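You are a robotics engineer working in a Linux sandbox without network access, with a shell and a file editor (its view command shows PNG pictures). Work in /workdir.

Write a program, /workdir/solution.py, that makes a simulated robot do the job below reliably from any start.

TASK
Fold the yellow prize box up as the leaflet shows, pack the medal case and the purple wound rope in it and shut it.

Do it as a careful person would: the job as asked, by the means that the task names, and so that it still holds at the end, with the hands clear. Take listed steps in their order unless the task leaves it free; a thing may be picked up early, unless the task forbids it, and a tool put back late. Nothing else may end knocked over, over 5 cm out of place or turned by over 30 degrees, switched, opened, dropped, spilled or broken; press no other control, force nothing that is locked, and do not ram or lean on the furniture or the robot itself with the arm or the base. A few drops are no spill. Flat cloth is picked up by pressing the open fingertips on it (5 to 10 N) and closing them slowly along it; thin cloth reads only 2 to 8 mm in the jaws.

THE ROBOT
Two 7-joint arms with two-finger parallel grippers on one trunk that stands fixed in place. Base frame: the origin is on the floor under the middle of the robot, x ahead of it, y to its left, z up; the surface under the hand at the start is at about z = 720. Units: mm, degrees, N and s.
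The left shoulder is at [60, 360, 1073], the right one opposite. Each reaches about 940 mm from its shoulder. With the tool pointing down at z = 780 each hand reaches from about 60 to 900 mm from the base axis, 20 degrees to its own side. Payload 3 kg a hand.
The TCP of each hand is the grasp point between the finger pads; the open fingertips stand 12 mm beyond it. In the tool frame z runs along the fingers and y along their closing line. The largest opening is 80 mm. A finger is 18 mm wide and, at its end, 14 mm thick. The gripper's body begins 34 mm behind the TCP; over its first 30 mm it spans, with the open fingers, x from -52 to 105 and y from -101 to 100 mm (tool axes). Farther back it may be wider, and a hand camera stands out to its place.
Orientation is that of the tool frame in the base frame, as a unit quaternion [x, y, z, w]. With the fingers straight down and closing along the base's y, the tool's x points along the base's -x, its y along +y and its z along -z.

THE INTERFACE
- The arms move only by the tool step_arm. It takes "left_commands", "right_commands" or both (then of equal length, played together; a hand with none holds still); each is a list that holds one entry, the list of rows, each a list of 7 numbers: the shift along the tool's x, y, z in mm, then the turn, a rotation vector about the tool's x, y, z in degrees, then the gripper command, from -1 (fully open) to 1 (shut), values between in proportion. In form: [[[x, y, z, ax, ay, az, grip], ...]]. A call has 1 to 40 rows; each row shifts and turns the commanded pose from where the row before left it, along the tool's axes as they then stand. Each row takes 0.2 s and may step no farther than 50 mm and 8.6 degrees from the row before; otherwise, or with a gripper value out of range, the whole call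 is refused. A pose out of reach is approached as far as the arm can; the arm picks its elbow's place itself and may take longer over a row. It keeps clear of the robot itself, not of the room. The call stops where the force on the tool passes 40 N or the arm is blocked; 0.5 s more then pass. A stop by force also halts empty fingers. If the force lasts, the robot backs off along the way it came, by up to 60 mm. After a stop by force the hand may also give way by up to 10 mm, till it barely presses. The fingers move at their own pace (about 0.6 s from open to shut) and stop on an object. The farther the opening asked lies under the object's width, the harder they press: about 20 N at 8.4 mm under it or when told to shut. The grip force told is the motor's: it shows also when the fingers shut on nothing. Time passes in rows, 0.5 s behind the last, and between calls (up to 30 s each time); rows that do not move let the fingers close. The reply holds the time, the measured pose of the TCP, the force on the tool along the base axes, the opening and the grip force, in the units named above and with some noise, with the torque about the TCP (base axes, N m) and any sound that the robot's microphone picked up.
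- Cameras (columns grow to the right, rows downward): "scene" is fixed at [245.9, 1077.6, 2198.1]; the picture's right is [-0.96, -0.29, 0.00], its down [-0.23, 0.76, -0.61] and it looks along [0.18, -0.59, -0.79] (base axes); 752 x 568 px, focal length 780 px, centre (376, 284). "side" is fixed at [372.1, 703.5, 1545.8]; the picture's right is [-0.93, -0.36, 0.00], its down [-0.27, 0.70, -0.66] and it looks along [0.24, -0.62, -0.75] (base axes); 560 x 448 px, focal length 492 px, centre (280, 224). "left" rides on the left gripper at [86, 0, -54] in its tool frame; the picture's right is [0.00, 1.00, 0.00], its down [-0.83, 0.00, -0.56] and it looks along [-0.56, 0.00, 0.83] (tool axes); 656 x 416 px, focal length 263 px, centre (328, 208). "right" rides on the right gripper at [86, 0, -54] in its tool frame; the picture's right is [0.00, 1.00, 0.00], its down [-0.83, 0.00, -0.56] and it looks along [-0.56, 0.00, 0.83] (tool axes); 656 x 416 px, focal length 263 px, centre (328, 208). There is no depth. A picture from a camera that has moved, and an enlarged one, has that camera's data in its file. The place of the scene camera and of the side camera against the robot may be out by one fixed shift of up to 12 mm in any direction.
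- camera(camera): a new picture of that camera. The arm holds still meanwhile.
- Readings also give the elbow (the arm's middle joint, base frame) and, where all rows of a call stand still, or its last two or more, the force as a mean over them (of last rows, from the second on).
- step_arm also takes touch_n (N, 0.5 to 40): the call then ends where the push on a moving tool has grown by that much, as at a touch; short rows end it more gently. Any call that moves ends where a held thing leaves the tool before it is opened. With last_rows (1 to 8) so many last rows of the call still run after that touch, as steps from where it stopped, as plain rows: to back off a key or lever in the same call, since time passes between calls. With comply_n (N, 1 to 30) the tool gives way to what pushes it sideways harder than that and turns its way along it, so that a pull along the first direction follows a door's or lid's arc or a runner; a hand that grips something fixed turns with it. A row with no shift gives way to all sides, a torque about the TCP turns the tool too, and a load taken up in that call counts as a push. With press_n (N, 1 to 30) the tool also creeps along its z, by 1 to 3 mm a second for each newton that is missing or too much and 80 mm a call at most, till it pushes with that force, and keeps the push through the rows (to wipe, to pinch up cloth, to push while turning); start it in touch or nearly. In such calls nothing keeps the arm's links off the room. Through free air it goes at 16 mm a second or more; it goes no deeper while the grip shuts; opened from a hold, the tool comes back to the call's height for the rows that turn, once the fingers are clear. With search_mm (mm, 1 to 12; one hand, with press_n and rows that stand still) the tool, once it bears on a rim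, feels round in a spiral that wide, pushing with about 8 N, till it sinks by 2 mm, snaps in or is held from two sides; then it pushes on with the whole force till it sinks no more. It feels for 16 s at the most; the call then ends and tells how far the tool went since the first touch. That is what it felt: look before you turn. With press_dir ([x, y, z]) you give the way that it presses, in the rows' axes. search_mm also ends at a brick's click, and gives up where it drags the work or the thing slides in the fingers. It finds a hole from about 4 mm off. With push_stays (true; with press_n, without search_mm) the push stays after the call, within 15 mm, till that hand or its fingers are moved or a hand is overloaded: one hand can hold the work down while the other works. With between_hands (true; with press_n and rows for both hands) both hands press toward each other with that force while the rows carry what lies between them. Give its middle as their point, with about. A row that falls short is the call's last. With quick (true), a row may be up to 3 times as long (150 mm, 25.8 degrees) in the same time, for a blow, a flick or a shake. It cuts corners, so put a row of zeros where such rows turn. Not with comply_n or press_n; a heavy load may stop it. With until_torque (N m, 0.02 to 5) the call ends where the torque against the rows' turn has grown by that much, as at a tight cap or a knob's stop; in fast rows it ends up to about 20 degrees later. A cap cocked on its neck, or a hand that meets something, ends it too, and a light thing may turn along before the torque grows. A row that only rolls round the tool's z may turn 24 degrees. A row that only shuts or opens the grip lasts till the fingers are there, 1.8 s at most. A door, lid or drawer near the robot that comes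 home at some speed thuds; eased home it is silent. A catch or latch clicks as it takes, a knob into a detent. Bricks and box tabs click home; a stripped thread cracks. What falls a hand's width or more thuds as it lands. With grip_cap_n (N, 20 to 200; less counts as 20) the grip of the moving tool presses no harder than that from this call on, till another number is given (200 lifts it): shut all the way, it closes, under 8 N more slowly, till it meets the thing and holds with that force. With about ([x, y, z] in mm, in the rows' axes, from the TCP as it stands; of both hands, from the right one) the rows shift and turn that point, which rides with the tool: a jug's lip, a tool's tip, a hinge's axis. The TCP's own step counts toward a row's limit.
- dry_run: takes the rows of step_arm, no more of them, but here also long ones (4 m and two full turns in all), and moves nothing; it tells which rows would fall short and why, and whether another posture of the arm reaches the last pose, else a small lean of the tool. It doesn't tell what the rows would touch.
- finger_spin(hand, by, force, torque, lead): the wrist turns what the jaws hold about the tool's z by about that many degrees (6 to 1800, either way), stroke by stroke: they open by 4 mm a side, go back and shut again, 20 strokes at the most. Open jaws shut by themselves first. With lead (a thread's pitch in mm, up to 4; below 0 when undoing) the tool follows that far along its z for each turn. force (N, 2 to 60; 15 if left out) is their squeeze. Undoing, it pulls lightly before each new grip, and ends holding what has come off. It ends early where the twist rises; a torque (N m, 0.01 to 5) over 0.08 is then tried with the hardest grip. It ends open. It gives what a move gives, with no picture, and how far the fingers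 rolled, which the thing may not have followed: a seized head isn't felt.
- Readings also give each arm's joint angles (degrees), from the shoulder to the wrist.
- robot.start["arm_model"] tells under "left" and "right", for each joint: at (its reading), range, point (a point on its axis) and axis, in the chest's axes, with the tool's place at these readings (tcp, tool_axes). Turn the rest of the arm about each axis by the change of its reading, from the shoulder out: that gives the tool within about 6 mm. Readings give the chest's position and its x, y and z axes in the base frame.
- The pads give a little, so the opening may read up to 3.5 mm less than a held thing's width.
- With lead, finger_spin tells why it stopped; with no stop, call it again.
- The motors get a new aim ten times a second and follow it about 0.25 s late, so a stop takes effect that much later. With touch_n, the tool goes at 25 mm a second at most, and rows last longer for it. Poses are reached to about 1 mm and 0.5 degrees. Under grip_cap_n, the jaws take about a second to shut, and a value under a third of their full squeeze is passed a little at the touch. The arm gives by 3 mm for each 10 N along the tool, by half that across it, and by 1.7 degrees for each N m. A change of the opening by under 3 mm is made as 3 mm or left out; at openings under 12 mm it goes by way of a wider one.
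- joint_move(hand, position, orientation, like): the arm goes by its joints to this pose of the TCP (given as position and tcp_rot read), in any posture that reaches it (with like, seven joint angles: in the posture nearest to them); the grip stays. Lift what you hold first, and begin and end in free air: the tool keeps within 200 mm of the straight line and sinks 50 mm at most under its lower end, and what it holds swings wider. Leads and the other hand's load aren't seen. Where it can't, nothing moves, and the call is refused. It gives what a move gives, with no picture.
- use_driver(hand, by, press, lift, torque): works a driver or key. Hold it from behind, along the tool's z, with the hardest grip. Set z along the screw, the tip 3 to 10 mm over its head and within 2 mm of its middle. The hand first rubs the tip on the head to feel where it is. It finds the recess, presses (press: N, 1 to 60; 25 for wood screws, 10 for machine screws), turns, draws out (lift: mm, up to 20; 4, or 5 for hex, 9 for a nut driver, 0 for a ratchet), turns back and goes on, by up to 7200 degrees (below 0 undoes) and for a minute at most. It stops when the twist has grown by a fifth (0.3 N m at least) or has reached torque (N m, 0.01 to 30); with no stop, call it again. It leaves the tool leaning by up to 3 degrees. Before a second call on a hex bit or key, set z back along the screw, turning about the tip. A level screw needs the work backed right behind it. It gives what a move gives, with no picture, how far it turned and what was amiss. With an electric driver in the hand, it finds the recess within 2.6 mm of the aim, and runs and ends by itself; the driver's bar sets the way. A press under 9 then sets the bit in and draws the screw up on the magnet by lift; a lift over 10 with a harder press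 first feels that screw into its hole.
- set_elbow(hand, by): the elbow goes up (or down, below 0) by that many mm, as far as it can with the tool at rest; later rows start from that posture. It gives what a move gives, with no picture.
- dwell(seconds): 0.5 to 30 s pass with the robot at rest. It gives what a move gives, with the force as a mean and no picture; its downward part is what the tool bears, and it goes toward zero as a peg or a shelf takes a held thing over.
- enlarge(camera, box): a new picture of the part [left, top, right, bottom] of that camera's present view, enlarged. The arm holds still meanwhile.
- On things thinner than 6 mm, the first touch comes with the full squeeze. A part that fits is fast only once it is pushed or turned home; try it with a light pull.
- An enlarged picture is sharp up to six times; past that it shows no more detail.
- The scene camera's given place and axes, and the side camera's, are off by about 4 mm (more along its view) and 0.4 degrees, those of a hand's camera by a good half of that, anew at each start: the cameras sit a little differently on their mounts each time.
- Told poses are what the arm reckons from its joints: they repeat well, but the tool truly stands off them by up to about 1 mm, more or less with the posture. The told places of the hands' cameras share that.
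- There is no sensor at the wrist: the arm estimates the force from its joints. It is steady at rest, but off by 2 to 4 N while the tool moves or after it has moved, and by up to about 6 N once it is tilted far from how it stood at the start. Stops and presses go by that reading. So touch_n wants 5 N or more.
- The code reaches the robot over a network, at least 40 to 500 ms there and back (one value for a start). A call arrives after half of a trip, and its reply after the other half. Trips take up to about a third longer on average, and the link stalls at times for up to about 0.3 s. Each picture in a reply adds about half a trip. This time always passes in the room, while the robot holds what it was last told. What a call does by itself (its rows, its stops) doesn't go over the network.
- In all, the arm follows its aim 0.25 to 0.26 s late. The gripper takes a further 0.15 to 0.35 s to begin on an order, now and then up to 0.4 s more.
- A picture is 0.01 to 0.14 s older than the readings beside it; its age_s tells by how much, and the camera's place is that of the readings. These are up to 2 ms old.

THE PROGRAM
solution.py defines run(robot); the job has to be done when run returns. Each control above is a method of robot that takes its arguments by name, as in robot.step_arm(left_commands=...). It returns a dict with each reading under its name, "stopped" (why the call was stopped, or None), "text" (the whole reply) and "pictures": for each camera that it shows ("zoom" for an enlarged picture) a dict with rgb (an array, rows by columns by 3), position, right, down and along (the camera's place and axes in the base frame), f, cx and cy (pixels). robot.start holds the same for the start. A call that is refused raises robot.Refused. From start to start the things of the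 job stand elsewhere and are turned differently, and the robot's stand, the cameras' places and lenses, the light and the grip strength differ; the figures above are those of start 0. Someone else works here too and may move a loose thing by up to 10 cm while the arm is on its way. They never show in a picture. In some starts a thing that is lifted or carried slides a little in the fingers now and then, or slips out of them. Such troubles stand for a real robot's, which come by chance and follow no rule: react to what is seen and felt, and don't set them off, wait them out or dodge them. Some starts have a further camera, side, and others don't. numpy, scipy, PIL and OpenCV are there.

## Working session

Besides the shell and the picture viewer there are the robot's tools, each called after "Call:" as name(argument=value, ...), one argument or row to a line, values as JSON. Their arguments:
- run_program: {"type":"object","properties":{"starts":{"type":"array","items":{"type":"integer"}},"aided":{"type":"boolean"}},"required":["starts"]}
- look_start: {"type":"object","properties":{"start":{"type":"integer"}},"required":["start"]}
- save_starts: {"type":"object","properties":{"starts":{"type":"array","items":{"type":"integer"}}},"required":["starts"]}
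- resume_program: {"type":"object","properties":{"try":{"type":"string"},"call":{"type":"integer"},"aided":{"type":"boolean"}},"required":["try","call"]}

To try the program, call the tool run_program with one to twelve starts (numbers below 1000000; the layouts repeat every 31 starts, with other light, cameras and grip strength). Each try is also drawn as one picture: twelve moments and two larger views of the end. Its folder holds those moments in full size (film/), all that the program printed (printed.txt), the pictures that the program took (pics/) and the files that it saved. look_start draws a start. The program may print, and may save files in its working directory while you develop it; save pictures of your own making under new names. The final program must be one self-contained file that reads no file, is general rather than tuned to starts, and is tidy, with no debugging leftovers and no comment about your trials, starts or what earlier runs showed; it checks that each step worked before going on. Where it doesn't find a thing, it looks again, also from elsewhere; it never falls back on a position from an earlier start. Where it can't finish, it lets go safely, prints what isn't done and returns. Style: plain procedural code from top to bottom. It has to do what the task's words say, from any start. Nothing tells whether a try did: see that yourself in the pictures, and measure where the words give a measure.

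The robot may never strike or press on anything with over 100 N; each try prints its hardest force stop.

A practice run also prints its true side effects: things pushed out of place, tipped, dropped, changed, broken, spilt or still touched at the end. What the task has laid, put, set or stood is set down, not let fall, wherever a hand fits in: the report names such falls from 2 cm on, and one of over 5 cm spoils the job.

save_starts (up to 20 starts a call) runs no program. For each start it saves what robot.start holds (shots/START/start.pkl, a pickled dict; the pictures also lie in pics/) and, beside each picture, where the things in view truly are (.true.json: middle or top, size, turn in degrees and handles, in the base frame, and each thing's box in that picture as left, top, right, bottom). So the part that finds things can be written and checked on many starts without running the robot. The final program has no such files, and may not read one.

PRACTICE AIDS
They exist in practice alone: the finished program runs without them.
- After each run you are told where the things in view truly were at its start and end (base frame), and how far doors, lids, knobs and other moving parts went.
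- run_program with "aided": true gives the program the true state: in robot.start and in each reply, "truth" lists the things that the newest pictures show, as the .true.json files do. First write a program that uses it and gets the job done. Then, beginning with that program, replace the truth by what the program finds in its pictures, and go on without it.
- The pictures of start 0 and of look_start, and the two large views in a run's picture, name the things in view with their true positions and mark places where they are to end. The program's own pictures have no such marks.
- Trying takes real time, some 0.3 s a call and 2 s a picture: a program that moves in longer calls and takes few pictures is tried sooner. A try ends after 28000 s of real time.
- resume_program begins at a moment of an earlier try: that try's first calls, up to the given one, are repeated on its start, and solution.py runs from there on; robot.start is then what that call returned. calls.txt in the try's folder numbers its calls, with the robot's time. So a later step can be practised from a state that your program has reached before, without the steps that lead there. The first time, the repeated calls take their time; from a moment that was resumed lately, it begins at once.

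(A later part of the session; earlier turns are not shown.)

```bash
cd /workdir; cat src/d_fold.py
```

```text
# ---------------------------------------------------------------- sliding the blank

def slide_blank(middle, yaw):
    """Slide the flat blank under two fingertips till its middle is at that place, at that yaw."""
    goal = np.array([*middle, TABLE]) - rz(yaw) @ [0, 20, 0]

    def there():
        return np.linalg.norm(goal - in_room((0, 30, 0))) < 15 and abs(wrap(yaw - box["yaw"])) < 6

    for _ in until(there, 20, "the blank does not slide to the work place"):
        pivot = in_room((0, 30, 0))
        turning = wrap(yaw - box["yaw"])
        way = np.array([*middle, TABLE]) - in_room(BLANK_MIDDLE)
        turning = 0 if np.linalg.norm(way) > 60 else np.clip(1.1 * turning, -56, 56)
        way = np.array([*middle, TABLE]) - rz(box["yaw"] + turning) @ [0, 20, 0] - pivot

        def finger(side, height):
            swing = rz(-turning / 2)
            axes = swing @ turn((1, 0, 0), 15 * side) @ DOWN
            return pivot + swing @ [0, -115 * side, height] - 12 * axes[:, 2], axes, 0

        try:
            hover({hand: finger(side, 80) for hand, side in SIDES.items()})
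            move_both({hand: [finger(side, 25), slowly(finger(side, 10), 30), slowly(finger(side, 4.5), 6)]
                       for hand, side in SIDES.items()}, wait=1)
            move_both({hand: [(pivot + way * part + rz(turning * part) @ (aim[hand][0] - pivot),
                               rz(turning * part) @ aim[hand][1]) for part in np.linspace(0, 1, 7)[1:]]
                       for hand in SIDES}, speed=35, spin=15, wait=1)
        except Miss:
            pass
        survey()


def front_wall_y():
    return on_panel("front wall", 0, -105)[1]


def carry_blank(x, y, yaw, within):
    """Take the blank by its front wall and slide it to that place and yaw."""
    def there():
        return np.hypot(x - box["x"], y - box["y"]) < within and abs(wrap(yaw - box["yaw"])) < 5

    for _ in until(there, 6, "the blank does not follow its front wall"):
        turning = wrap(yaw - box["yaw"])
        axes = hand_axes(-90)
        pivot = in_room(BLANK_MIDDLE)
        way = in_room(BLANK_MIDDLE, {"x": x, "y": y, "yaw": yaw}) - pivot
        try:
            hover({"left": tips(-30, front_wall_y(), 110, axes, 40), "right": over_table((480, -330), 320, 60)})
            feel_down("left", tips(-30, front_wall_y(), 32, axes))
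            pinch("left", 200)
            position, axes, _ = aim["left"]
            move("left", [(pivot + way * part + rz(turning * part) @ (position - pivot) + [0, 0, 1.5],
                            rz(turning * part) @ axes) for part in np.linspace(0, 1, 7)], speed=90)
            move("left", shifted("left", z=-1.5))
            box.update(x=x, y=y, yaw=yaw)
        except Miss:
            pass
        set_jaws("left", 40)
        survey("front wall")


# ---------------------------------------------------------------- folding flaps

FINGERTIP = np.array([(x, y, z) for y in (-13, 13) for x, z in ((-9, -2), (9, -2), (-7, 0), (7, 0))])


def holds_card(hand):
    return aim[hand][2] == 0 and jaw_gap(hand) > 1.2


def pinch(hand, force, waypoint=(None, None)):
    """Shut the jaws on card, and make sure that it is between them."""
    move(hand, (*waypoint[:2], 0), speed=20, wait=6, grip_cap_n=force)
    if not holds_card(hand):
        raise Miss(f"the {hand} hand pinched nothing")


def hold_flat(hand, x, y, axes, opening, force):
    """Hold flat card down under the open fingertips."""
    z = CARD - min((axes @ [a, b, 0])[2] for a in (-8, 8) for b in (-opening / 2 - 13, opening / 2 + 13))
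    move(hand, [tips(x, y, z + 18, axes, opening), slowly(tips(x, y, z + 3, axes), 30),
                slowly(tips(x, y, z - force / 3.5, axes), 6)], wait=2)


def against_flap(crease, out, length, axes, angle, overlap):
    """Where the shut fingertips bear on a flap raised by that angle, reaching in over its edge."""
    corners = FINGERTIP @ axes.T
    up = np.array([0, 0, 1.0])
    normal = out * sin(angle) - up * cos(angle)
    radial = out * cos(angle) + up * sin(angle)
    edge = crease + up * CARD / 2 + radial * length
    down = axes[:, 2]
    if down @ normal > 0:
        face = np.cross(np.cross(down, out), down)
        face /= np.linalg.norm(face)
        return edge + normal * CARD / 2 * (angle > 45) + down * overlap - face * (corners @ face).min()
    depth = corners @ normal
    weight = np.exp((depth.min() - depth) / 1.5)
    corner = weight @ corners / weight.sum()
    corner += normal * (depth.min() - corner @ normal)
    return edge - radial * overlap + normal * CARD / 2 - out * (corner @ out) - up * corner[2]


def peel_flap(hand, crease, out, length, axes, hold, force, top, tilt):
    """Push the shut fingers against a flat flap's cut edge, and lift it by friction."""
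    def beyond_edge(gap, z):
        return tips(*(crease + out * (length + 13 + gap))[:2], z, axes, 0)

    move(hand, [beyond_edge(6, 20), slowly(beyond_edge(6, 3), 30)])
    move(hand, slowly(beyond_edge(6, -4), 6), touch_n=5)
    level = measured_tips(hand)[2] + 0.3
    if level > 2:
        raise Miss("the finger came down on the card")
    inward = along(hand, -out)
    move(hand, beyond_edge(6, level), speed=15)
    hold()
    for _ in range(4):
        move(hand, beyond_edge(2, level), speed=15)
        stay(hand, 6, press_n=force, press_dir=inward)
        offset = (measured_tips(hand) - crease) @ out - 13 - length
        if offset < -9:
            raise Miss("the finger missed the flap's edge")
        arc = []
        for angle in (2, 4, 7, 10, 14, 18, 22, 26, 30, *range(35, top + 1, 5)):
            leant = turn((-out[1], out[0], 0), np.interp(length * sin(angle), [3, 22], [0, tilt])) @ axes
            point = against_flap(crease, out, length, leant, angle, CARD / 2) + out * offset
            arc.append(tips(point[0], point[1], point[2] + level, leant, 0))
        move(hand, arc, speed=35, wait=2, press_n=force, press_dir=inward)
        overshoot = (in_box(arc[-1][0]) - in_box(aim[hand][0])) @ out
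        move(hand, shifted(hand, *out * (length * (1 - cos(top)) + 8 + max(overshoot, 0))), speed=60)
        if overshoot < 6:
            return
        move(hand, [beyond_edge(6, 20), slowly(beyond_edge(6, 3), 30), slowly(beyond_edge(6, level), 6)],
             speed=60)


def fold_flap(hand, crease, out, length, axes_at, start, final, overlap, creep):
    """Push a raised flap well past upright, so that it springs back to about upright."""
    def at(angle, reach):
        return tips(*against_flap(crease, out, length, axes_at(angle), angle, reach), axes_at(angle), 0)

    def forward(angle):
        return at(angle, min(overlap + creep * max(0, angle - 112), length * sin(min(angle, 90)) - 5))

    start = min(start, max(start - 8, 15))
    position, axes, _ = forward(start)
    clear = rz(box["yaw"]) @ out * 8
    move(hand, [(position + 2 * clear + [0, 0, 40], axes, 0), (position + clear + [0, 0, 12],),
                slowly((position + clear, None, None), 30)])
    move(hand, [forward(angle) for angle in (*np.arange(start, final, 5), final)], speed=50, wait=27)
    move(hand, [at(angle, overlap + creep * (final - 112)) for angle in np.arange(final, 79, -5)], speed=50)
    move(hand, shifted(hand, *out * 15))


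def back_off(hand, x=0, y=0, z=0):
    """After a miss, draw a hand away along the box's axes."""
    take_aim(hand)
    try:
        move(hand, shifted(hand, x, y, z), speed=60)
    except Miss:
        pass


FRONT_EARS = ("left front ear", "right front ear")


def raise_front_wall():
    crease, out = np.array([55, -55.5, 0]), np.array([0, -1.0, 0])
    holding = hand_axes(-180, 0, 18)
    for _ in until(lambda: box["front wall"] > 83, 14, "the front wall does not stand"):
        try:
            if box["front wall"] < 12:
                hover({"left": tips(-20, 8, 60, holding, 80), "right": tips(55, -145, 60, hand_axes(-90), 0)})
                peel_flap("right", crease, out, 66.8, hand_axes(-90),
                          lambda: hold_flat("left", -20, 8, holding, 80, 21), force=8, top=45, tilt=20)
            else:
                pushing = hand_axes(0, 0, -27)
                hover({"left": tips(-20, 38, 90, holding, 80), "right": tips(55, -150, 110, pushing, 0)})
                hold_flat("left", -20, 38, holding, 80, 21)
                fold_flap("right", crease, out, 66.8, lambda angle: pushing, box["front wall"],
                          final=158, overlap=10, creep=0.25)
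        except Miss:
            back_off("right", y=-40)
        survey("front wall", *(FRONT_EARS if box["front wall"] >= 12 else ()))


def fold_back_ear(side):
    worker, holder = hands_for(side)
    ear = worker + " back ear"
    crease, out = np.array([100.0 * side, 84, 0]), np.array([side, 0.0, 0])
    holding = hand_axes(-90, -14, 0, side)

    def hold():
        hold_flat(holder, -55 * side, 100, holding, 40, 15)

    for _ in until(lambda: box[ear] > 84, 10, f"the {ear} does not stand"):
        try:
            hover({holder: tips(-55 * side, 100, 80, holding, 40), worker: tips(170 * side, 84, 80, hand_axes(), 0)})
            if box[ear] < 13:
                peel_flap(worker, crease, out, 50, hand_axes(), hold, force=7, top=50, tilt=10)
            else:
                hold()
                fold_flap(worker, crease, out, 50,
                          lambda angle: hand_axes(0, np.interp(angle, [90, 150], [0, 12]), 0, side),
                          box[ear], final=158, overlap=8, creep=0.15)
        except Miss:
            back_off(worker, x=40 * side)
        survey(ear)


def over_front_wall(side, x=30):
    """Where the hand that steadies the front wall waits while the hand at that side works."""
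    return tips(-(x + 10) * side, front_wall_y(), 110, hand_axes(-90, -15, -4, side), 40)


def feel_down(hand, waypoint):
    """Lower open jaws round a wall or an ear."""
    if move(hand, waypoint, touch_n=12):
        raise Miss(f"a finger of the {hand} hand came down on the card")


def pinch_front_wall(side, x=30):
    holder = hands_for(side)[1]
    axes = hand_axes(-90, -15, -4, side)
    feel_down(holder, tips(-x * side, front_wall_y(), 44, axes))
    pinch(holder, 30, tips(-x * side, -58.3, 44, axes))


def fold_front_ear(side):
    worker, holder = hands_for(side)
    ear = worker + " front ear"

    def at(angle, z=42):
        stand_off = CARD / 2 + 9 * abs(sin(angle)) + 13 * abs(cos(angle))
        x, y = np.array([100, -58.3]) + 32 * unit(angle) + stand_off * unit(angle - 90)
        return tips(side * x, y, z, hand_axes(90, 10, 0, side), 0)

    for _ in until(lambda: box[ear] > 82, 4, f"the {ear} does not stay in"):
        try:
            hover({holder: over_front_wall(side), worker: at(-50, 110)})
            pinch_front_wall(side)
            move(worker, [at(angle) for angle in (*range(-50, 158, 10), 158)], speed=50, wait=20)
            move(worker, [at(angle) for angle in range(150, 69, -10)] + [at(70, 100)], speed=60)
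        except Miss:
            back_off(worker, z=60)
        set_jaws(holder, 50)
        survey(ear, "front wall")


# ---------------------------------------------------------------- the side walls

def at_side(side, point, lean, opening):
    """Fingertips at a point (out from the middle, up) of the box's cross section, jaws along X."""
    return tips(side * point[0], -5, point[1], hand_axes(0, lean, 0, side), opening)


def under_side_flap(side, angle, lean, opening, overlap, gap=0):
    """The edge of the side flap, raised by that angle, lies on the back of the inner finger."""
    edge = np.array([103.2, CARD / 2]) + (137.3 + gap) * unit(angle)
    return at_side(side, edge - overlap * unit(90 - lean) + (opening / 2 + 13.5) * unit(-lean), lean, opening)


def on_inner_wall(side, outer, bend, reach, lean, opening):
    """The inner fingertip bears on the inner wall, which is bent over from the outer wall."""
    point = (np.array([103.2, CARD / 2]) + 67.1 * unit(outer) + 6.8 * unit(outer + bend / 2)
             + reach * unit(outer + bend) + 8.9 * unit(outer + bend - 90))
    return at_side(side, point - 6 * unit(90 - lean) + (opening / 2 + 6.5) * unit(-lean), lean, opening)


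def crease_side_flap(side):
    """Tip the blank up, get a finger under the side flap and bend it till it stays off the table."""
    worker, holder = hands_for(side)
    wall = worker + " outer wall"

    def under(angle, gap=0):
        return under_side_flap(side, angle, 30, 0, 9, gap)

    for _ in until(lambda: box[wall] > 15, 5, f"the {wall} does not stay off the table"):
        try:
            hover({holder: over_front_wall(side), worker: under(25, 50)})
            pinch_front_wall(side)
            low = aim[holder][0]
            move_both({holder: (low + [0, 0, 48],), worker: under(9, 25)}, speed=50)
            move(worker, under(11, 2.5), speed=30)
            move_both({holder: [(low + [0, 0, 30],), (low,)], worker: [under(11, 2.5), under(11)]}, speed=30)
            move(worker, [under(angle, np.interp(angle, [11, 30], [0, 0.5])) for angle in (*range(15, 61, 5), 62)],
                 speed=50, wait=5)
            move(worker, [under(angle) for angle in (55, 45, 35, 25)] + [under(20, 15)], speed=60)
        except Miss:
            back_off(worker, x=40 * side)
            if holds_card(holder):
                back_off(holder, z=44 - measured_tips(holder)[2])
        set_jaws(holder, 50)
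        survey(wall, "front wall")


def raise_back_wall(table_edge):
    """Swing the back wall up by its left ear, which the left hand then keeps hold of."""
    def at(angle, opening):
        state = {**box, "back wall": angle, "left back ear": 90}
        axes = turn((1, 0, 0), angle) @ hand_axes(0, 0, 64)
        return tips(*on_panel("left back ear", -132.6, 95, state), axes, opening)

    for _ in range(4):
        carry_blank(min(box["x"], 455), 45, -90, within=12)
        start = box["back wall"]
        position, axes, _ = at(start, 30)
        try:
            change_posture("left", viewpoint("left"), ELBOW_UP)
            hover({"left": [tips(-110, 0, 150, hand_axes(), 30), (position + [0, 0, 60], axes)]})
            hover({"right": over_front_wall(-1, 65)})
            feel_down("left", (position,))
            pinch("left", 200)
            pinch_front_wall(-1, 65)
            move("left", [at(angle, 0) for angle in (*np.arange(start + 5, 86, 5), 88)])
            box["back wall"] = 85
            if box["x"] < table_edge + 45:
                way = table_edge + 55 - box["x"]
                move_both({hand: (aim[hand][0] + [way, 0, 0],) for hand in SIDES}, speed=40)
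                box["x"] += way
            set_jaws("right", 40)
            hover({"right": [over_front_wall(-1, 65), viewpoint("right")]})
            if locate_box(("right",), ("back wall",)) and box["back wall"] > 72 and holds_card("left"):
                return
        except Miss:
            set_jaws("right", 40)
        set_jaws("left", 30)
        survey("back wall", "front wall")
    raise Miss("the back wall does not stand")


def roll_side_wall(side):
    """Stand the side flap up and turn its inner wall down over the two ears."""
    worker = hands_for(side)[0]
    start = min(box[worker + " outer wall"], 30)
    hover({worker: under_side_flap(side, 38, 25, 50, 18, 50)})
    move(worker, under_side_flap(side, start, 25, 50, 18, 22))
    move(worker, [under_side_flap(side, angle, 25, 50, 18) for angle in np.arange(start + 2, 66, 5)]
         + [on_inner_wall(side, angle, 0, 55, 25, 50) for angle in range(70, 91, 5)], speed=60)
    move(worker, [on_inner_wall(side, 90, bend, np.interp(bend, [0, 90], [55, 42]),
                                np.interp(bend, [30, 90], [25, 20]), 50) for bend in range(10, 91, 10)], speed=50)
    move(worker, at_side(side, (90, 28), 20, 50), speed=40)
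    move(worker, at_side(side, (90, 28), 18, 36), speed=30, wait=2)


def latch_side_wall(side):
    """Squeeze the rolled wall lightly, and rock the palm on its top till its tabs click into the floor."""
    worker = hands_for(side)[0]
    clicks = link["clicks"]
    move(worker, at_side(side, (90, 29), -12, None), speed=30, spin=20)
    move(worker, at_side(side, (103, 29), -12, 0), speed=15, wait=5, grip_cap_n=200)
    move(worker, at_side(side, (100, 27), 0, None), speed=30, spin=15)
    set_jaws(worker, 6.5)
    for _ in range(10):
        clicked = link["clicks"] > clicks
        height = measured_tips(worker)[2]
        try:
            move(worker, [tips(100 * side, -5, height, hand_axes(0, 0, pitch)) for pitch in (8, -8, 0)],
                 spin=15, wait=1, press_n=26)
        except Miss:
            pass
        if clicked:
            stay(worker, 6, press_n=2)
            box.update({"front wall": 88, "back wall": 86, worker + " front ear": 90, worker + " back ear": 90,
                        worker + " outer wall": 90, worker + " wall top": 90, worker + " inner wall": 90})
            return
    raise Miss(f"the tabs of the {worker} wall do not click")


def withdraw(side):
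    """Let go of the wall or ear at that side and take the hand out of the other one's way."""
    hand = hands_for(side)[0]
    set_jaws(hand, 30)
    position, axes, _ = aim[hand]
    move(hand, [(position - 60 * axes[:, 2],), tips(200 * side, -20, 150, hand_axes())])


def hold_right_wall(x):
    """Take the box by its finished wall, slide it out to that x, and keep hold of it."""
    for _ in range(4):
        try:
            hover({"right": [tips(100, -40, 200, hand_axes(), 36), tips(100, -5, 110, hand_axes())]})
            feel_down("right", tips(100, -5, 32, hand_axes()))
            pinch("right", 200)
            goal = aim["right"][0] + [x - box["x"], 0, 0]
            move("right", [shifted("right", z=2), (goal + [0, 0, 2],), (goal,)], speed=80)
            box["x"] = x
            hover({"left": viewpoint("left")})
            if locate_box(("left",), ("back wall", "left outer wall")) and abs(box["x"] - x) < 10:
                return
        except Miss:
            pass
        withdraw(1)
        survey("back wall", "left outer wall")
    raise Miss("the box does not follow its right wall")


def build_side_wall(side):
    """While the other hand holds the box, lock the wall at that side over its ears."""
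    roll_side_wall(side)
    withdraw(-side)
    latch_side_wall(side)
    withdraw(side)
    survey("back wall")
    if box["back wall"] < 72:
        raise Miss("the side wall does not hold the back wall up")
```

```bash
cd /workdir; cat src/e_pack.py src/f_shut.py src/g_main.py
```

```text
# ---------------------------------------------------------------- the medal case and the rope

MEDAL, ROPE = "medal case", "purple wound rope"
HAND_FOR = {MEDAL: "right", ROPE: "left"}
PARKING = {"right": np.array([600, -310]), "left": np.array([610, 405])}  # clear of where the blank turns
items = {}  # for each item, the place to grip it and the direction of its length


def patches_of(mask):
    """The pixels of the largest patches in a mask."""
    _, patch = cv2.connectedComponents(cv2.morphologyEx(mask.astype(np.uint8), cv2.MORPH_CLOSE, np.ones((5, 5))))
    sizes = np.bincount(patch[mask], minlength=1)
    return [np.argwhere((patch == number) & mask)[:, ::-1] for number in np.argsort(-sizes)[:12] if sizes[number] > 60]


def spot_medal(view):
    """The middle and heading of a blue oblong that holds a red ribbon and a golden disc."""
    red, green, blue = view["rgb"].transpose(2, 0, 1)
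    ribbon = red > 1.7 * np.maximum(green, blue) + 5
    for pixels in patches_of((cv2.blur(view["bluish"], (3, 3)) > 0.13) & (view["clear"] > 0)):
        middle, sides, heading = cv2.minAreaRect(on_level(view, pixels, 14).astype(np.float32))
        if 40 < min(sides) < 72 and 60 < max(sides) < 95:
            inside = np.zeros(red.shape, np.uint8)
            fill(inside, pixels, 1)
            if ribbon[inside > 0].mean() > 0.02 and view["yellow"][inside > 0].mean() > 0.04:
                return np.array(middle), heading + 90 * (sides[1] > sides[0])
    return None


def spot_rope(view):
    """The middle of a blue winding with purple handles at one end, and its heading from these."""
    red, green, blue = cv2.blur(view["rgb"], (3, 3)).transpose(2, 0, 1)
    purple = red - green > 0.15 * blue + 3
    for pixels in patches_of((cv2.blur(view["bluish"], (3, 3)) > 0.22) & (view["clear"] > 0)):
        places = on_level(view, pixels, 22)
        handle = purple[pixels[:, 1], pixels[:, 0]]
        sides = cv2.minAreaRect(places.astype(np.float32))[1]
        if 0.12 < handle.mean() < 0.7 and 40 < min(sides) < 85 and 90 < max(sides) < 180:
            winding = np.median(places[~handle], axis=0)
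            for _ in range(3):
                winding = places[~handle & (np.linalg.norm(places - winding, axis=1) < 42)].mean(0)
            way = winding - places[handle].mean(0)
            return winding, np.degrees(np.arctan2(way[1], way[0]))
    return None


def note_item(item, views):
    """Note an item's place as the nearest of the cameras that show it sees it."""
    spot = spot_medal if item == MEDAL else spot_rope
    seen = [(np.linalg.norm(view["position"][:2] - found[0]), found) for view in views
            if (found := spot(view)) and 280 < found[0][0] < 880 and abs(found[0][1]) < 680]
    if seen:
        items[item] = min(seen, key=lambda entry: entry[0])[1]


def share_out_items(views):
    """Note both items, and give each to the hand on its side."""
    for item in HAND_FOR:
        note_item(item, views)
    if len(items) == 2:
        HAND_FOR.update(zip(sorted(items, key=lambda item: items[item][0][1]), ("right", "left")))


def find_item(item):
    """Look down on an item from close by; where it isn't there, look the table over from high up."""
    hand = HAND_FOR[item]
    for x, y in ((450, 300), (520, 420), (420, 200), (580, 300), (450, 300), (520, 420)):
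        if item not in items:
            rise(SIDES, 270)
            hover({each: over_table((x, -side * y), 400, 0, 80) for each, side in SIDES.items()})
            note_item(item, [look(each) for each in SIDES])
        if item in items:
            place = items.pop(item)[0]
            if SIDES[hand] * place[1] > 150:
                continue
            by_lid = box["back wall"] > 25 and np.linalg.norm(in_box([*place, TABLE])) < 230
            hover({hand: over_table(place, 250 if by_lid else 150, 0, 80)})
            note_item(item, [look(hand)])
            if item in items and np.linalg.norm(items[item][0] - place) < 35:
                return
    raise Miss(f"the {item} is not to be seen")


def lies_in_box(item):
    place, heading = items[item]
    reach = (28 if item == MEDAL else 62) * unit(heading)
    ends = in_box([[*place + reach, TABLE], [*place - reach, TABLE]])
    return bool((np.abs(ends[:, :2]) < [95, 58]).all())


def grip_across(item):
    """Take an item across its width. Returns the hand's yaw."""
    hand = HAND_FOR[item]
    yaw = wrap(items[item][1], -10 * SIDES[hand], 180)
    place = items[item][0]
    hover({hand: over_table(place, 60, yaw, 80)})
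    if move(hand, over_table(place, 5, yaw), touch_n=8):
        raise Miss(f"a finger came down on the {item}")
    shut_on(item, 45, 62)
    return yaw


def grip_rope_by_its_winding():
    """Take the rope from one side by the two ends of its winding, so that the jaws close along it."""
    hand = HAND_FOR[ROPE]
    place, heading = items[ROPE]
    yaw = wrap(heading + 90, 0, 180)
    hover({hand: over_table(place - 44 * unit(yaw), 60, yaw, 80)})
    if move(hand, over_table(place - 44 * unit(yaw), 4.5, yaw), touch_n=8):
        raise Miss("a finger came down on the rope")
    move(hand, over_table(place - 29 * unit(yaw), 4.5, yaw), speed=20)
    shut_on(ROPE, 54, 68)


def shut_on(item, least, most):
    hand = HAND_FOR[item]
    set_jaws(hand, 0, wait=6, grip_cap_n=200)
    if not least < jaw_gap(hand) < most:
        raise Miss(f"the {item} is not in the jaws")


def holds_item(hand):
    return aim[hand][2] == 0 and jaw_gap(hand) > 30


def put_away(item):
    """Let go of an item; if it is still in the air, set it down beside the box first."""
    hand = HAND_FOR[item]
    take_aim(hand)
    if holds_item(hand) and measured_tips(hand)[2] > 14:
        place = aim[hand][0][:2]
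        if box["back wall"] > 45 and abs(measured_tips(hand)[0]) < 260:
            rise([hand], 105)
            place = PARKING[hand]
            move(hand, (np.r_[place, aim[hand][0][2]],))
        move(hand, (np.r_[place, TABLE + 14],), touch_n=5)
    let_go_of(item)


def let_go_of(item):
    hand = HAND_FOR[item]
    set_jaws(hand, 80, wait=4)
    rise([hand], 120)


def park(item):
    """Set an item down out of the way, lengthwise from the robot."""
    hand = HAND_FOR[item]
    goal = PARKING[hand]
    for _ in range(6):
        find_item(item)
        place = items[item][0]
        if place[0] > goal[0] - 25 and (place[1] - goal[1]) * np.sign(goal[1]) > -20:
            return
        try:
            yaw = grip_across(item)
            move(hand, [over_table(place, 22, yaw), over_table(goal, 22, 0)])
            move(hand, slowly(over_table(goal, 2, 0), 12), touch_n=5)
        except Miss:
            pass
        items[item] = (aim[hand][0][:2], 0)
        put_away(item)
    raise Miss(f"the {item} is still in the way")


def blank_lies_near(place):
    x, y, _ = in_box([*place, TABLE])
    return any(cv2.pointPolygonTest(np.float32(outline), (x, y), True) > -75 for *_, outline in PANELS.values())


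def make_room(work_place):
    """Park both items; one whose place the blank covers waits till the blank is at the work place."""
    later = [item for item, hand in HAND_FOR.items() if blank_lies_near(PARKING[hand])]
    for item in HAND_FOR:
        if item not in later:
            park(item)
    survey()
    if later:
        slide_blank(work_place, box["yaw"])
        for item in later:
            park(item)
        survey()


def pack(item):
    hand = HAND_FOR[item]
    side = SIDES[hand]
    y = -8 if item == MEDAL else -35
    for _ in range(6):
        find_item(item)
        if lies_in_box(item):
            hover({hand: viewpoint(hand)})
            return
        try:
            if item == MEDAL:
                grip_across(item)
            else:
                grip_rope_by_its_winding()
            move(hand, [shifted(hand, z=18), tips(280 * side, -35, 22, hand_axes()),
                        tips(230 * side, -35, 92, hand_axes()), tips(0, y, 92, hand_axes())])
            move(hand, [tips(0, y, 40, hand_axes()), slowly(tips(0, y, 15, hand_axes()), 10)], touch_n=6)
            if measured_tips(hand)[2] > 36:
                raise Miss(f"the {item} does not go down into the box")
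            let_go_of(item)
            move(hand, shifted(hand, y=-30))
            items[item] = (in_room((0, 0, 0))[:2], 0)
        except Miss:
            put_away(item)
            items[item] = (aim[hand][0][:2], 0)
        survey("back wall")
    raise Miss(f"the {item} is not in the box")


# ---------------------------------------------------------------- shutting the lid

LID_HINGE = np.array([55.5, 68.4])  # Y and Z
LID_LENGTH = 107.7


def from_side(side, x, point, roll, opening):
    """A level hand that points in from that side, its fingertips at x and at a point (Y, Z)."""
    return tips(side * x, point[0], point[1], turn((1, 0, 0), roll) @ hand_axes(-90, 90, 0, side), opening)


def forward(angle):
    """The direction (Y, Z) that leans that far from upright toward the front."""
    return unit(angle + 90)


def lid_lean():
    """How far the lid's far crease has come forward from upright, the back wall's lean included."""
    y, z = on_panel("lid", 0, 230.2)[1:] - LID_HINGE
    return np.degrees(np.arctan2(-y, z))


def over_wall(side, x, z):
    return tips(side * x, -6, z, hand_axes(-90, 86, 0, side), 70)


def hold_wall_down(side):
    hand = hands_for(side)[0]
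    hover({hand: [over_wall(side, 200, 100), over_wall(side, 130, 88)]})
    move(hand, [over_wall(side, 97, 84), slowly(over_wall(side, 97, 80), 15)])
    stay(hand, 8, press_n=25, push_stays=True, press_dir=along(hand, [0, 0, -1.0]))


def release_wall(side):
    hand = hands_for(side)[0]
    move(hand, [over_wall(side, 97, 88), over_wall(side, 200, 100)])


def turn_hands_level():
    """Bring both hands in level from the sides, and true up their cameras for that posture."""
    hover({hand: tips(side * 300, -80, 300, hand_axes(), 80) for hand, side in SIDES.items()})
    for hand, side in SIDES.items():
        change_posture(hand, from_side(side, 280, (-60, 260), 0, 80), HAND_LEVEL)
    go_to_side_viewpoints()
    views = [look(hand) for hand in SIDES]
    state, _ = fit_box(views, box, ("lid", "back wall"))
    if np.hypot(state["x"] - box["x"], state["y"] - box["y"]) < 8:
        state.update({name: box[name] for name in POSE})
        box.update(fit_outline(views, state, {"x": 0.5, "y": 0.5, "yaw": 0.2, "back wall": 3, "lid": 1.5}, True)[0])
    else:
        survey_from_sides()


def fold_wing(side):
    """Sweep the lid's wing round with the front finger and squeeze it against the lid."""
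    worker = hands_for(side)[0]
    wing = worker + " lid wing"

    def sweep(angle, radius=35, behind=0):
        x, y = np.array([92, 55.5]) + radius * unit(-angle) + (CARD / 2 + 7 * abs(cos(angle))) * unit(90 - angle)
        return from_side(side, x, (y + 47 + behind, 130), 0, 80)

    for _ in until(lambda: box[wing] > 84, 4, f"the {wing} does not stay in"):
        behind = 6 + max(4, on_panel("lid", 0, 190)[1] - LID_HINGE[0])
        try:
            hold_wall_down(-side)
            hover({worker: sweep(0, 90, behind)})
            move(worker, sweep(0, 35, behind))
            move(worker, [sweep(angle) for angle in range(0, 141, 10)], speed=60)
            x, y, _ = measured_tips(worker) * [side, 1, 1]
            move(worker, [from_side(side, x, (max(57 - opening / 2, y - 40 + opening / 2), 130), 0, opening)
                          for opening in (70, 60, 50, 40, 30, 22, 15, 8)], speed=40, wait=15)
            move(worker, [from_side(side, x, (57 - opening / 2, 130), 0, opening) for opening in (20, 40, 60, 80)]
                 + [from_side(side, 130, (17, 130), 0, 80)], speed=50)
        except Miss:
            set_jaws(worker, 80)
            back_off(worker, x=80 * side)
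        release_wall(-side)
        survey_from_sides(wing)


def crease_tuck_flap():
    def at(angle, opening, x=66):
        crease = LID_HINGE + LID_LENGTH * forward(lid_lean())
        return from_side(-1, x, crease + 42 * forward(lid_lean() + angle), lid_lean() + angle, opening)

    for _ in until(lambda: box["tuck flap"] > 30, 4, "the tuck flap does not stay bent"):
        start = box["tuck flap"]
        try:
            hold_wall_down(1)
            hover({"left": at(start, 30, 140)})
            move("left", at(start, 30))
            pinch("left", 30)
            move("left", [at(angle, 0) for angle in (*np.arange(start, 86, 10), 86)], wait=10)
            move("left", [at(angle, 0) for angle in (76, 66, 56, 45)])
            box["tuck flap"] = 43
        except Miss:
            pass
        set_jaws("left", 24)
        back_off("left", x=-70)
        release_wall(1)
        survey_from_sides("tuck flap")


def behind_lid(lid):
    return LID_HINGE + (LID_LENGTH - 42) * forward(lid) + CARD / 2 * forward(lid - 90)


def astride_lid(lid, tuck, x=64, clear=0):
    """One finger behind the lid and one on the tuck flap: the waypoint, and the hand's roll."""
    on_tuck = (LID_HINGE + LID_LENGTH * forward(lid) + 34 * forward(lid + tuck)
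               + CARD / 2 * forward(lid + tuck - 90))
    span = on_tuck - behind_lid(lid)
    roll = wrap(np.degrees(np.arctan2(-span[0], span[1])) - 90)
    middle = behind_lid(lid) + span / 2 + (9 + clear) * forward(roll)
    return from_side(-1, x, middle, roll, min(80, np.linalg.norm(span))), roll


def on_lid(lid, roll, opening):
    return from_side(-1, 64, behind_lid(lid) + opening / 2 * forward(roll + 90) + 9 * forward(roll), roll, opening)


def tuck_lid_in():
    """Squeeze the tuck flap under the lid, bring the lid down till the flap is inside, and push on."""
    lid, tuck = lid_lean(), box["tuck flap"]
    hold_wall_down(1)
    hover({"left": astride_lid(lid, tuck, 140, 10)[0]})
    move("left", [astride_lid(lid, tuck, 64, 10)[0], slowly(astride_lid(lid, tuck)[0], 30)])
    move("left", [astride_lid(*angles)[0] for angles in zip(np.linspace(lid + 2, max(lid + 2, 21), 10),
                                                            np.linspace(tuck + 7, 113, 10))],
         speed=15, spin=10, wait=3)
    move("left", [astride_lid(angle, 113)[0] for angle in range(65, int(max(lid, 21)), -5)][::-1],
         speed=40, spin=20, wait=1)
    (_, _, opening), roll = astride_lid(65, 113)
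    move("left", [on_lid(65 + k, roll - 3 * k, opening + 6 * k) for k in range(1, 6)], speed=15, wait=3)
    move("left", [on_lid(angle, 0, 80) for angle in (72, 75, 80)], speed=30)
    move("left", [on_lid(angle, 0, 80) for angle in (85, 88)], speed=20, wait=5)


def press_lid():
    axes = hand_axes(-90, 15, 0, -1)
    hover({"left": [tips(-60, -40, 160, hand_axes(-90, 45, 0, -1), 0), tips(0, -40, 110, axes)]})
    move("left", tips(0, -40, 84, axes))
    move("left", slowly(tips(0, -40, 66, axes), 8), touch_n=9)
    stay("left", 10)
    move("left", [tips(0, -40, 120, axes), tips(-150, -40, 160, hand_axes(-90, 45, 0, -1))])


def shut_lid():
    for _ in until(lambda: lid_lean() > 87.5, 4, "the lid does not stay shut"):
        if lid_lean() < 75:
            try:
                tuck_lid_in()
                move("left", shifted("left", z=60))
                box.update({"lid": 87, "tuck flap": 90})
            except Miss:
                set_jaws("left", 80)
            back_off("left", x=-100)
            release_wall(1)
            survey_from_sides("tuck flap")
        if lid_lean() >= 75:
            press_lid()
            survey_from_sides()


# ---------------------------------------------------------------- the job

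def connect(robot):
    link.update(robot=robot, reply=robot.start, clicks=0)
    box.update({name: 0.0 for name in CREASES}, x=490.0, y=20.0, yaw=-90.0)
    for hand in SIDES:
        aim[hand] = (*measured(hand), 80)


def fold_box():
    table_edge = first_look()
    work_place = (max(480, table_edge + 120), 60)
    make_room(work_place)
    slide_blank(work_place, 0)
    raise_front_wall()
    carry_blank(max(440, table_edge + 70), 45, -90, within=18)
    for side in (1, -1):
        fold_back_ear(side)
    for side in (1, -1):
        fold_front_ear(side)
    for side in (1, -1):
        crease_side_flap(side)
    raise_back_wall(table_edge)
    build_side_wall(1)
    hold_right_wall(max(540, table_edge + 110))
    build_side_wall(-1)


def pack_box():
    pack(MEDAL)
    pack(ROPE)


def shut_box():
    turn_hands_level()
    fold_wing(1)
    fold_wing(-1)
    crease_tuck_flap()
    shut_lid()


def let_go():
    """Set down or release whatever the hands hold, and lift them clear."""
    for item, hand in HAND_FOR.items():
        try:
            take_aim(hand)
            if holds_item(hand):
                put_away(item)
            if measured_tips(hand)[2] < 200:
                set_jaws(hand, min(80, jaw_gap(hand) + 20))
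                move(hand, (aim[hand][0] - 80 * aim[hand][1][:, 2],), speed=60)
                rise([hand], 270)
        except (Miss, link["robot"].Refused) as trouble:
            print(f"The {hand} hand could not be lifted clear: {trouble}.")


def run(robot):
    connect(robot)
    steps = {"folding the box": fold_box, "packing it": pack_box, "shutting it": shut_box}
    try:
        for name, step in list(steps.items()):
            step()
            del steps[name]
    except (Miss, robot.Refused) as trouble:
        print(f"Not done: {', '.join(steps)} ({trouble}).")
        let_go()
```

```bash
cd /workdir; cat src/aid.py src/cmp.py src/t1.py; cat an sm lg; cat rr.py; ls runs | tail -30
```

```text
# ======== practice overlay
import pickle, time, sys, traceback
np.set_printoptions(precision=1, suppress=True, linewidth=200)
D = {'truth': {}, 'n': 0, 'calls': 0, 'log': open('log.txt', 'w'), 'rec': open('rec.pkl', 'wb')}
def log(*a):
    print(f"{D['calls']:4d} {link['reply']['time_s']:5.0f}", *a, file=D['log'], flush=True)
def where():
    return '/'.join(f.name for f in traceback.extract_stack() if f.filename == __file__ and f.name not in
        ('run', 'fold_box', 'pack_box', 'shut_box', 'job', 'call', 'move', 'move_both', 'where', 'log', 'until', '<lambda>', 'locate_box', 'survey', 'survey_from_sides', '_run', '_init', 'dump', 'plan_rows', 'stay'))
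def note(r):
    t = r.get('truth')
    if t:
        if isinstance(t, dict): t = t.get('things', t)
        for x in t: D['truth'][x['name'].replace('yellow prize box ', '')] = x
_call = call
def call(tool, **k):
    D['calls'] += 1
    r = _call(tool, **k); note(r)
    pickle.dump((D['calls'], where(), tool, k, {a: b for a, b in r.items() if a not in ('pictures', 'truth')}, dict(box), dict(aim)), D['rec']); D['rec'].flush()
    for l in r['text'].split('\n'):
        if tool not in ('camera', 'enlarge') and not l.startswith(('left_', 'right_', 'left joints', 'right joints', 'time_s', 'chest', 'stops so')) and l.strip() and not (r['stopped'] and 'touch_n' in k):
            log('   >>', where(), l.replace('approached as far as the arm can: ','').replace('the force on the tool passed its limit','')[:110].split('(the read')[0])
    if D.get('verbose') and tool == 'step_arm':
        log('   ', where(), *[f"{h[0]} {measured_tips(h)} F{np.array(r[h+'_force'])@rz(box['yaw'])} w{jaw_gap(h)} g{r[h+'_grasp_force']}" for h in SIDES if h + '_commands' in k])
    return r
def _init(self, *a):
    Exception.__init__(self, *a); log('   MISS', where(), str(a[0])[:40], *[f"{h[0]}{measured_tips(h)} q{np.round(link['reply'][h+'_joint angles']).astype(int)}" for h in SIDES])
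Miss.__init__ = _init
CEN = {'front wall': (0, -88.7), 'back wall': (0, 89.2), 'lid': (0, 176.5), 'tuck flap': (0, 260.2)}
for _n, _s in SIDES.items():
    CEN.update({_n + ' front ear': (_s * 124.6, -87.6), _n + ' back ear': (_s * 124.6, 87.7), _n + ' outer wall': (_s * 137, 0), _n + ' wall top': (_s * 173.8, 0), _n + ' inner wall': (_s * 210.1, 0), _n + ' lid wing': (_s * 116.8, 176.4)})
def true_box():
    T = D['truth']; new = {k: v['now'] for k, v in T.items() if k in CEN}
    A = {**box, **new}; src = []; dst = []
    if 'yellow prize box' in T: src.append([0, 0]); dst.append(T['yellow prize box']['centre'][:2])
    for k in new:
        q = k; ok = True
        while q != 'floor': ok &= q in new; q = PANELS[q][0]
        if ok or all(abs(A[c]) < 1 for c in CREASES): src.append(on_panel(k, *CEN[k], A)[:2]); dst.append(T[k]['centre'][:2])
    src = np.array(src, float); dst = np.array(dst, float)
    if len(src) >= 4:
        a = src - src.mean(0); b = dst - dst.mean(0)
        A['yaw'] = np.degrees(np.arctan2((a[:, 0] * b[:, 1] - a[:, 1] * b[:, 0]).sum(), (a * b).sum()))
        A['x'], A['y'] = dst.mean(0) - rz(A['yaw'])[:2, :2] @ src.mean(0)
    elif 'yellow prize box' in T:
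        A['x'], A['y'] = T['yellow prize box']['centre'][:2]; A['yaw'] = T['yellow prize box']['yaw']
    return A
def short(k): return ''.join(w[0] for w in k.split()) + ('g' if 'wing' in k else '')
def brief(A):
    return f"({A['x']:.1f},{A['y']:.1f},{A['yaw']:.1f}) " + ' '.join(f"{short(k)}{A[k]:.0f}" for k in CREASES if abs(A[k]) > 1.5)
def dump(kind, pics, **more):
    D['n'] += 1
    pics = {h: {**p, 'rgb': cv2.imencode('.png', p['rgb'])[1]} for h, p in pics.items()}
    pickle.dump(dict(kind=kind, where=where(), pics=pics, reply={k: v for k, v in link['reply'].items() if k not in ('pictures', 'truth')}, truth=dict(D['truth']), **more), open(f"d{D['n']:03d}.pkl", 'wb'))
def snap(cams):
    D['truth'] = {}
    return {h: photo(h) for h in cams}
def photo(camera):
    D['calls'] += 1
    r = link['robot'].camera(camera=camera); note(r); D['pics'][camera] = r['pictures'][camera]; return r['pictures'][camera]
D['pics'] = {}
def restore(run, n):
    f = open(f'/workdir/runs/{run}/rec.pkl', 'rb')
    while True:
        c = pickle.load(f)
        if c[0] > n: break
        last = c
    box.update(last[5]); D['calls'] = n
    if last[1].endswith('hover') or 'press_n' in last[3]: take_aim(*SIDES); aim.update({h: (*aim[h][:2], last[6][h][2]) for h in SIDES})
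    else: aim.update(last[6])
    import glob
    mounts.update(pickle.load(open(sorted(glob.glob(f'/workdir/runs/{run}/d*.pkl'))[-1], 'rb'))['mounts'])
def _run(robot):
    connect(robot); note(robot.start)
    try: job(robot); log('END')
    except Miss as e: log('FAILED', e); print('FAILED', e); let_go()
    except Exception: log(traceback.format_exc()); print(traceback.format_exc()[-600:])
def job(robot):
    fold_box(); pack_box(); shut_box()
run = _run
def qs(tag=''):
    r = link['reply']; log('   q', tag, *[f"{h[0]}{np.round(r[h+'_joint angles']).astype(int)} F{np.array(r[h+'_force'])} e{np.round(r[h+'_elbow']).astype(int)}" for h in SIDES])

# ======== comparison overlay: logs what the vision finds against the truth, which steers nothing
def versus(A, T):
    return f"err({A['x']-T['x']:.1f},{A['y']-T['y']:.1f},{wrap(A['yaw']-T['yaw']):.1f}) " + ' '.join(f"{short(k)}!{T[k]:.0f}" for k in CREASES if abs(A[k] - T[k]) > 5)
_fit_outline = fit_outline
def fit_outline(views, state, slack, with_mounts=False):
    r = _fit_outline(views, state, slack, with_mounts); D['share'] = D.get('share', []) + [round(float(r[1]), 2)]
    if with_mounts: log('mounts', mounts['left'], mounts['right'], round(r[1], 2), versus(r[0], true_box()) if D['truth'] else '')
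    return r
_locate_box = locate_box
def locate_box(hands, creases):
    D['truth'] = {}; D['pics'] = {}; D['share'] = []; prior = dict(box)
    r = _locate_box(hands, creases); T = true_box() if D['truth'] else dict(box)
    dump('box', D['pics'], prior=prior, true=T, found=dict(box), hands=tuple(hands), creases=creases, mounts=dict(mounts))
    ch = ' '.join(f"{short(k)}{box[k]:.0f}" for k in CREASES if k in creases or abs(box[k] - prior[k]) > 3)
    log(f"d{D['n']}", where(), f"({box['x']:.0f},{box['y']:.0f},{box['yaw']:.0f})", ch, *D['share'], versus(box, T) if D['truth'] else '', '' if r else 'LOST')
    return r
_note_item = note_item
def note_item(item, views):
    _note_item(item, views); t = D['truth'].get(item); s = ''
    if len(views) == 1: dump('item', {views[0]['hand']: D['pics'][views[0]['hand']]}, item=item, mounts=dict(mounts))
    if item in items and t:
        s = f"err{(items[item][0] - t['centre'][:2]) @ rz(t['yaw'] + 90)[:2, :2] + [5 * (item == ROPE), 0]} {wrap(items[item][1] - t['yaw'] - 90, 0, 180):.1f} z{t['centre'][2]} tilt{t['tilt']}"
    log(f"d{D['n']}", where(), item[:5], *((items[item][0].round(), round(items[item][1])) if item in items else ('unseen',)), s)
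_lies_in_box = lies_in_box
def lies_in_box(item):
    r = _lies_in_box(item); t = D['truth'].get(item)
    if r: log('packed', item[:5], r, *((in_box(t['centre']), round(wrap(t['yaw'] + 90 - box['yaw'], 0, 180)), t['tilt']) if t else ()))
    return r
_find_table_edge = find_table_edge
def find_table_edge(views):
    r = _find_table_edge(views); log('edge', r); return r
def job(robot):
    restore('110_start124', 81); box.update(pickle.load(open('/workdir/runs/110_start124/d010.pkl','rb'))['found']); log(brief(box))
    holding = hand_axes(-180, 0, 18)
    hover({"left": tips(-20, 8, 60, holding, 80), "right": tips(55, -145, 60, hand_axes(-90), 0)}); qs('hover')
    hold_flat("left", -20, 8, holding, 80, 21); qs('hold')
    for k in range(3):
        try: stay('right', 20)
        except Miss: pass
        qs('stay')
    move('left', tips(-20, 8, 60, holding, 80)); qs('up')
    call('set_elbow', hand='left', by=-120); take_aim('left'); qs('elbow')
    hold_flat("left", -20, 8, holding, 80, 21); qs('hold')
    for k in range(3):
        try: stay('right', 20)
        except Miss: pass
        qs('stay')
    move('left', tips(-20, 8, 60, holding, 80)); qs('up')
    hover({hand: viewpoint(hand) for hand in SIDES})
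    for yaw in (-28, 0, 28):
        hover({hand: over_table(in_room((0, 30, 0))[:2] + (rz(yaw) @ [0, -115 * side, 0])[:2], 20, side * 90 + yaw, 0) for hand, side in SIDES.items()}); qs(yaw)
#!/usr/bin/env python3
# anomalies only
import sys,re,collections
for d in sys.argv[1:]:
    print('==',d); cnt=collections.Counter(); last=''; notes=[]
    for l in open(d+'/log.txt'):
        l=l.rstrip()
        m=re.match(r'\s*(\d+)\s+(\d+) d(\d+) (\S+) \((-?\d+),(-?\d+),(-?\d+)\)(.*)',l)
        if m:
            w=m[4].split('/')[-1]; cnt[w]+=1
            sh=[float(x) for x in re.findall(r' (0\.\d+|1\.0)(?= |$)',m[8])]
            e=re.search(r'err\(([^,]+),([^,]+),([^)]+)\)',l)
            if len(sh)!=1 or sh[0]<0.8 or re.search(r' (fw|bw|l|tf|.ow|.be)!',l) or 'LOST' in l or (e and max(abs(float(e[1])),abs(float(e[2])),2*abs(float(e[3])))>2.5): print(l[:150])
            if w=='shut_lid': last=m[8]
            if w in('raise_back_wall',): notes.append(m[8].split()[0])
        elif 'note_item' in l:
            cnt['item']+=1
            e=re.search(r'err\[\s*(\S+)\s+(\S+)\s*\]',l)
            if 'unseen' in l or (e and max(abs(float(e[1])),abs(float(e[2])))>5) or re.search(r'tilt[1-9]',l): print(l[:150])
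        elif 'MISS' in l and re.search(r'(slide_blank|raise_front_wall\S*) stopped in row \d+ \(\w+ hand\): the',l): cnt['40N']+=1
        elif '>>' in l and ('at 40 N' in l or 'click' in l): pass
        elif 'packed' in l: notes.append(' '.join(l.split()[3:]))
        elif 'mounts' in l:
            if float(re.search(r'\] (0\.\d+|1\.0)',l)[1])<0.85: print(l[:150])
        elif 'edge' in l: notes.append(l.split(None,2)[2])
        else: print(l[:150])
    print('  ',' '.join(f"{''.join(x[0] for x in k.split('_'))}{v}" for k,v in cnt.items()),'|',' | '.join(notes),'|',last)
#!/bin/bash
# short log: drops plain good surveys
for d in "$@"; do echo "== $d"; python3 - $d <<'PY'
import sys,re
out=[];cur=''
for l in open(sys.argv[1]+'/log.txt'):
    l=l.rstrip()
    m=re.match(r'\s*(\d+)\s+(\d+) d(\d+) (\S+) \((-?\d+),(-?\d+),(-?\d+)\)(.*)',l)
    if '>>' in l and ('at 40 N' in l or 'click' in l): continue
    if m:
        sh=re.findall(r' (0\.\d+|1\.0)(?= |$)',m[8]); rest=re.sub(r' (0\.\d+|1\.0)(?= |$)','',m[8]).strip()
        w=m[4].split('/')[-1]
        s=(f'\n {m[1]} {w}:' if w!=cur else ' |')+(f' ({m[5]},{m[6]},{m[7]})' if w in('slide_blank','carry_blank','make_room') or 'build' in w or 'back_wall' in w or 'hold_' in w else '')+' '+rest+('' if len(sh)==1 and float(sh[0])>0.85 else f' d{m[3]}'+str(sh))
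        out.append(s); cur=w
    elif 'note_item' in l:
        p=l.split(); s=' '.join(p[4:]); out.append((f'\n {p[0]} item:' if cur!='item' else ' |')+' '+s); cur='item'
    else: out.append('\n'+l[:135]); cur=''
print(''.join(out))
PY
done
#!/bin/bash
for d in "$@"; do echo "== $d"; cut -c1-${W:-170} $d/log.txt; done
import sys,pickle,numpy as np
from vt import *
def recs(run):
    f=open(run+'/rec.pkl','rb'); out=[]
    while True:
        try: out.append(pickle.load(f))
        except EOFError: return out
if __name__=='__main__':
    a,b=int(sys.argv[2]),int(sys.argv[3])
    np.set_printoptions(precision=1)
    for n,w,tool,k,r,B,A in recs(sys.argv[1]):
        if a<=n<=b:
            box.update(B); link['reply']=r; s=''
            for h in SIDES:
                if h+'_commands' in k:
                    rows=k[h+'_commands'][0]; at=in_box(A[h][0]+12*A[h][1][:,2])-[0,0,.6]
                    s+=f" {h[0]}{measured_tips(h)} aim{at} F{np.array(r[h+'_force'])@rz(B['yaw'])} w{jaw_gap(h)}/{A[h][2]} g{r[h+'_grasp_force']} n{len(rows)}"
            print(n,w.split('/')[-1],tool if tool!='step_arm' else '',s,{x:y for x,y in k.items() if 'commands' not in x and tool=='step_arm'} or '','CLICK' if 'click' in r['text'] else '',(r['stopped'] or '')[:30])
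107_start37
107_start52
107_start61
108_start100
108_start98
108_start99
109_start100
110_start124
110_start125
110_start128
110_start132
111_start133
111_start134
111_start135
111_start136
111_start137
112_start138
112_start139
112_start140
112_start141
112_start143
112_start144
113_start146
113_start147
113_start148
113_start149
113_start151
113_start152
113_start153
114_start124
```

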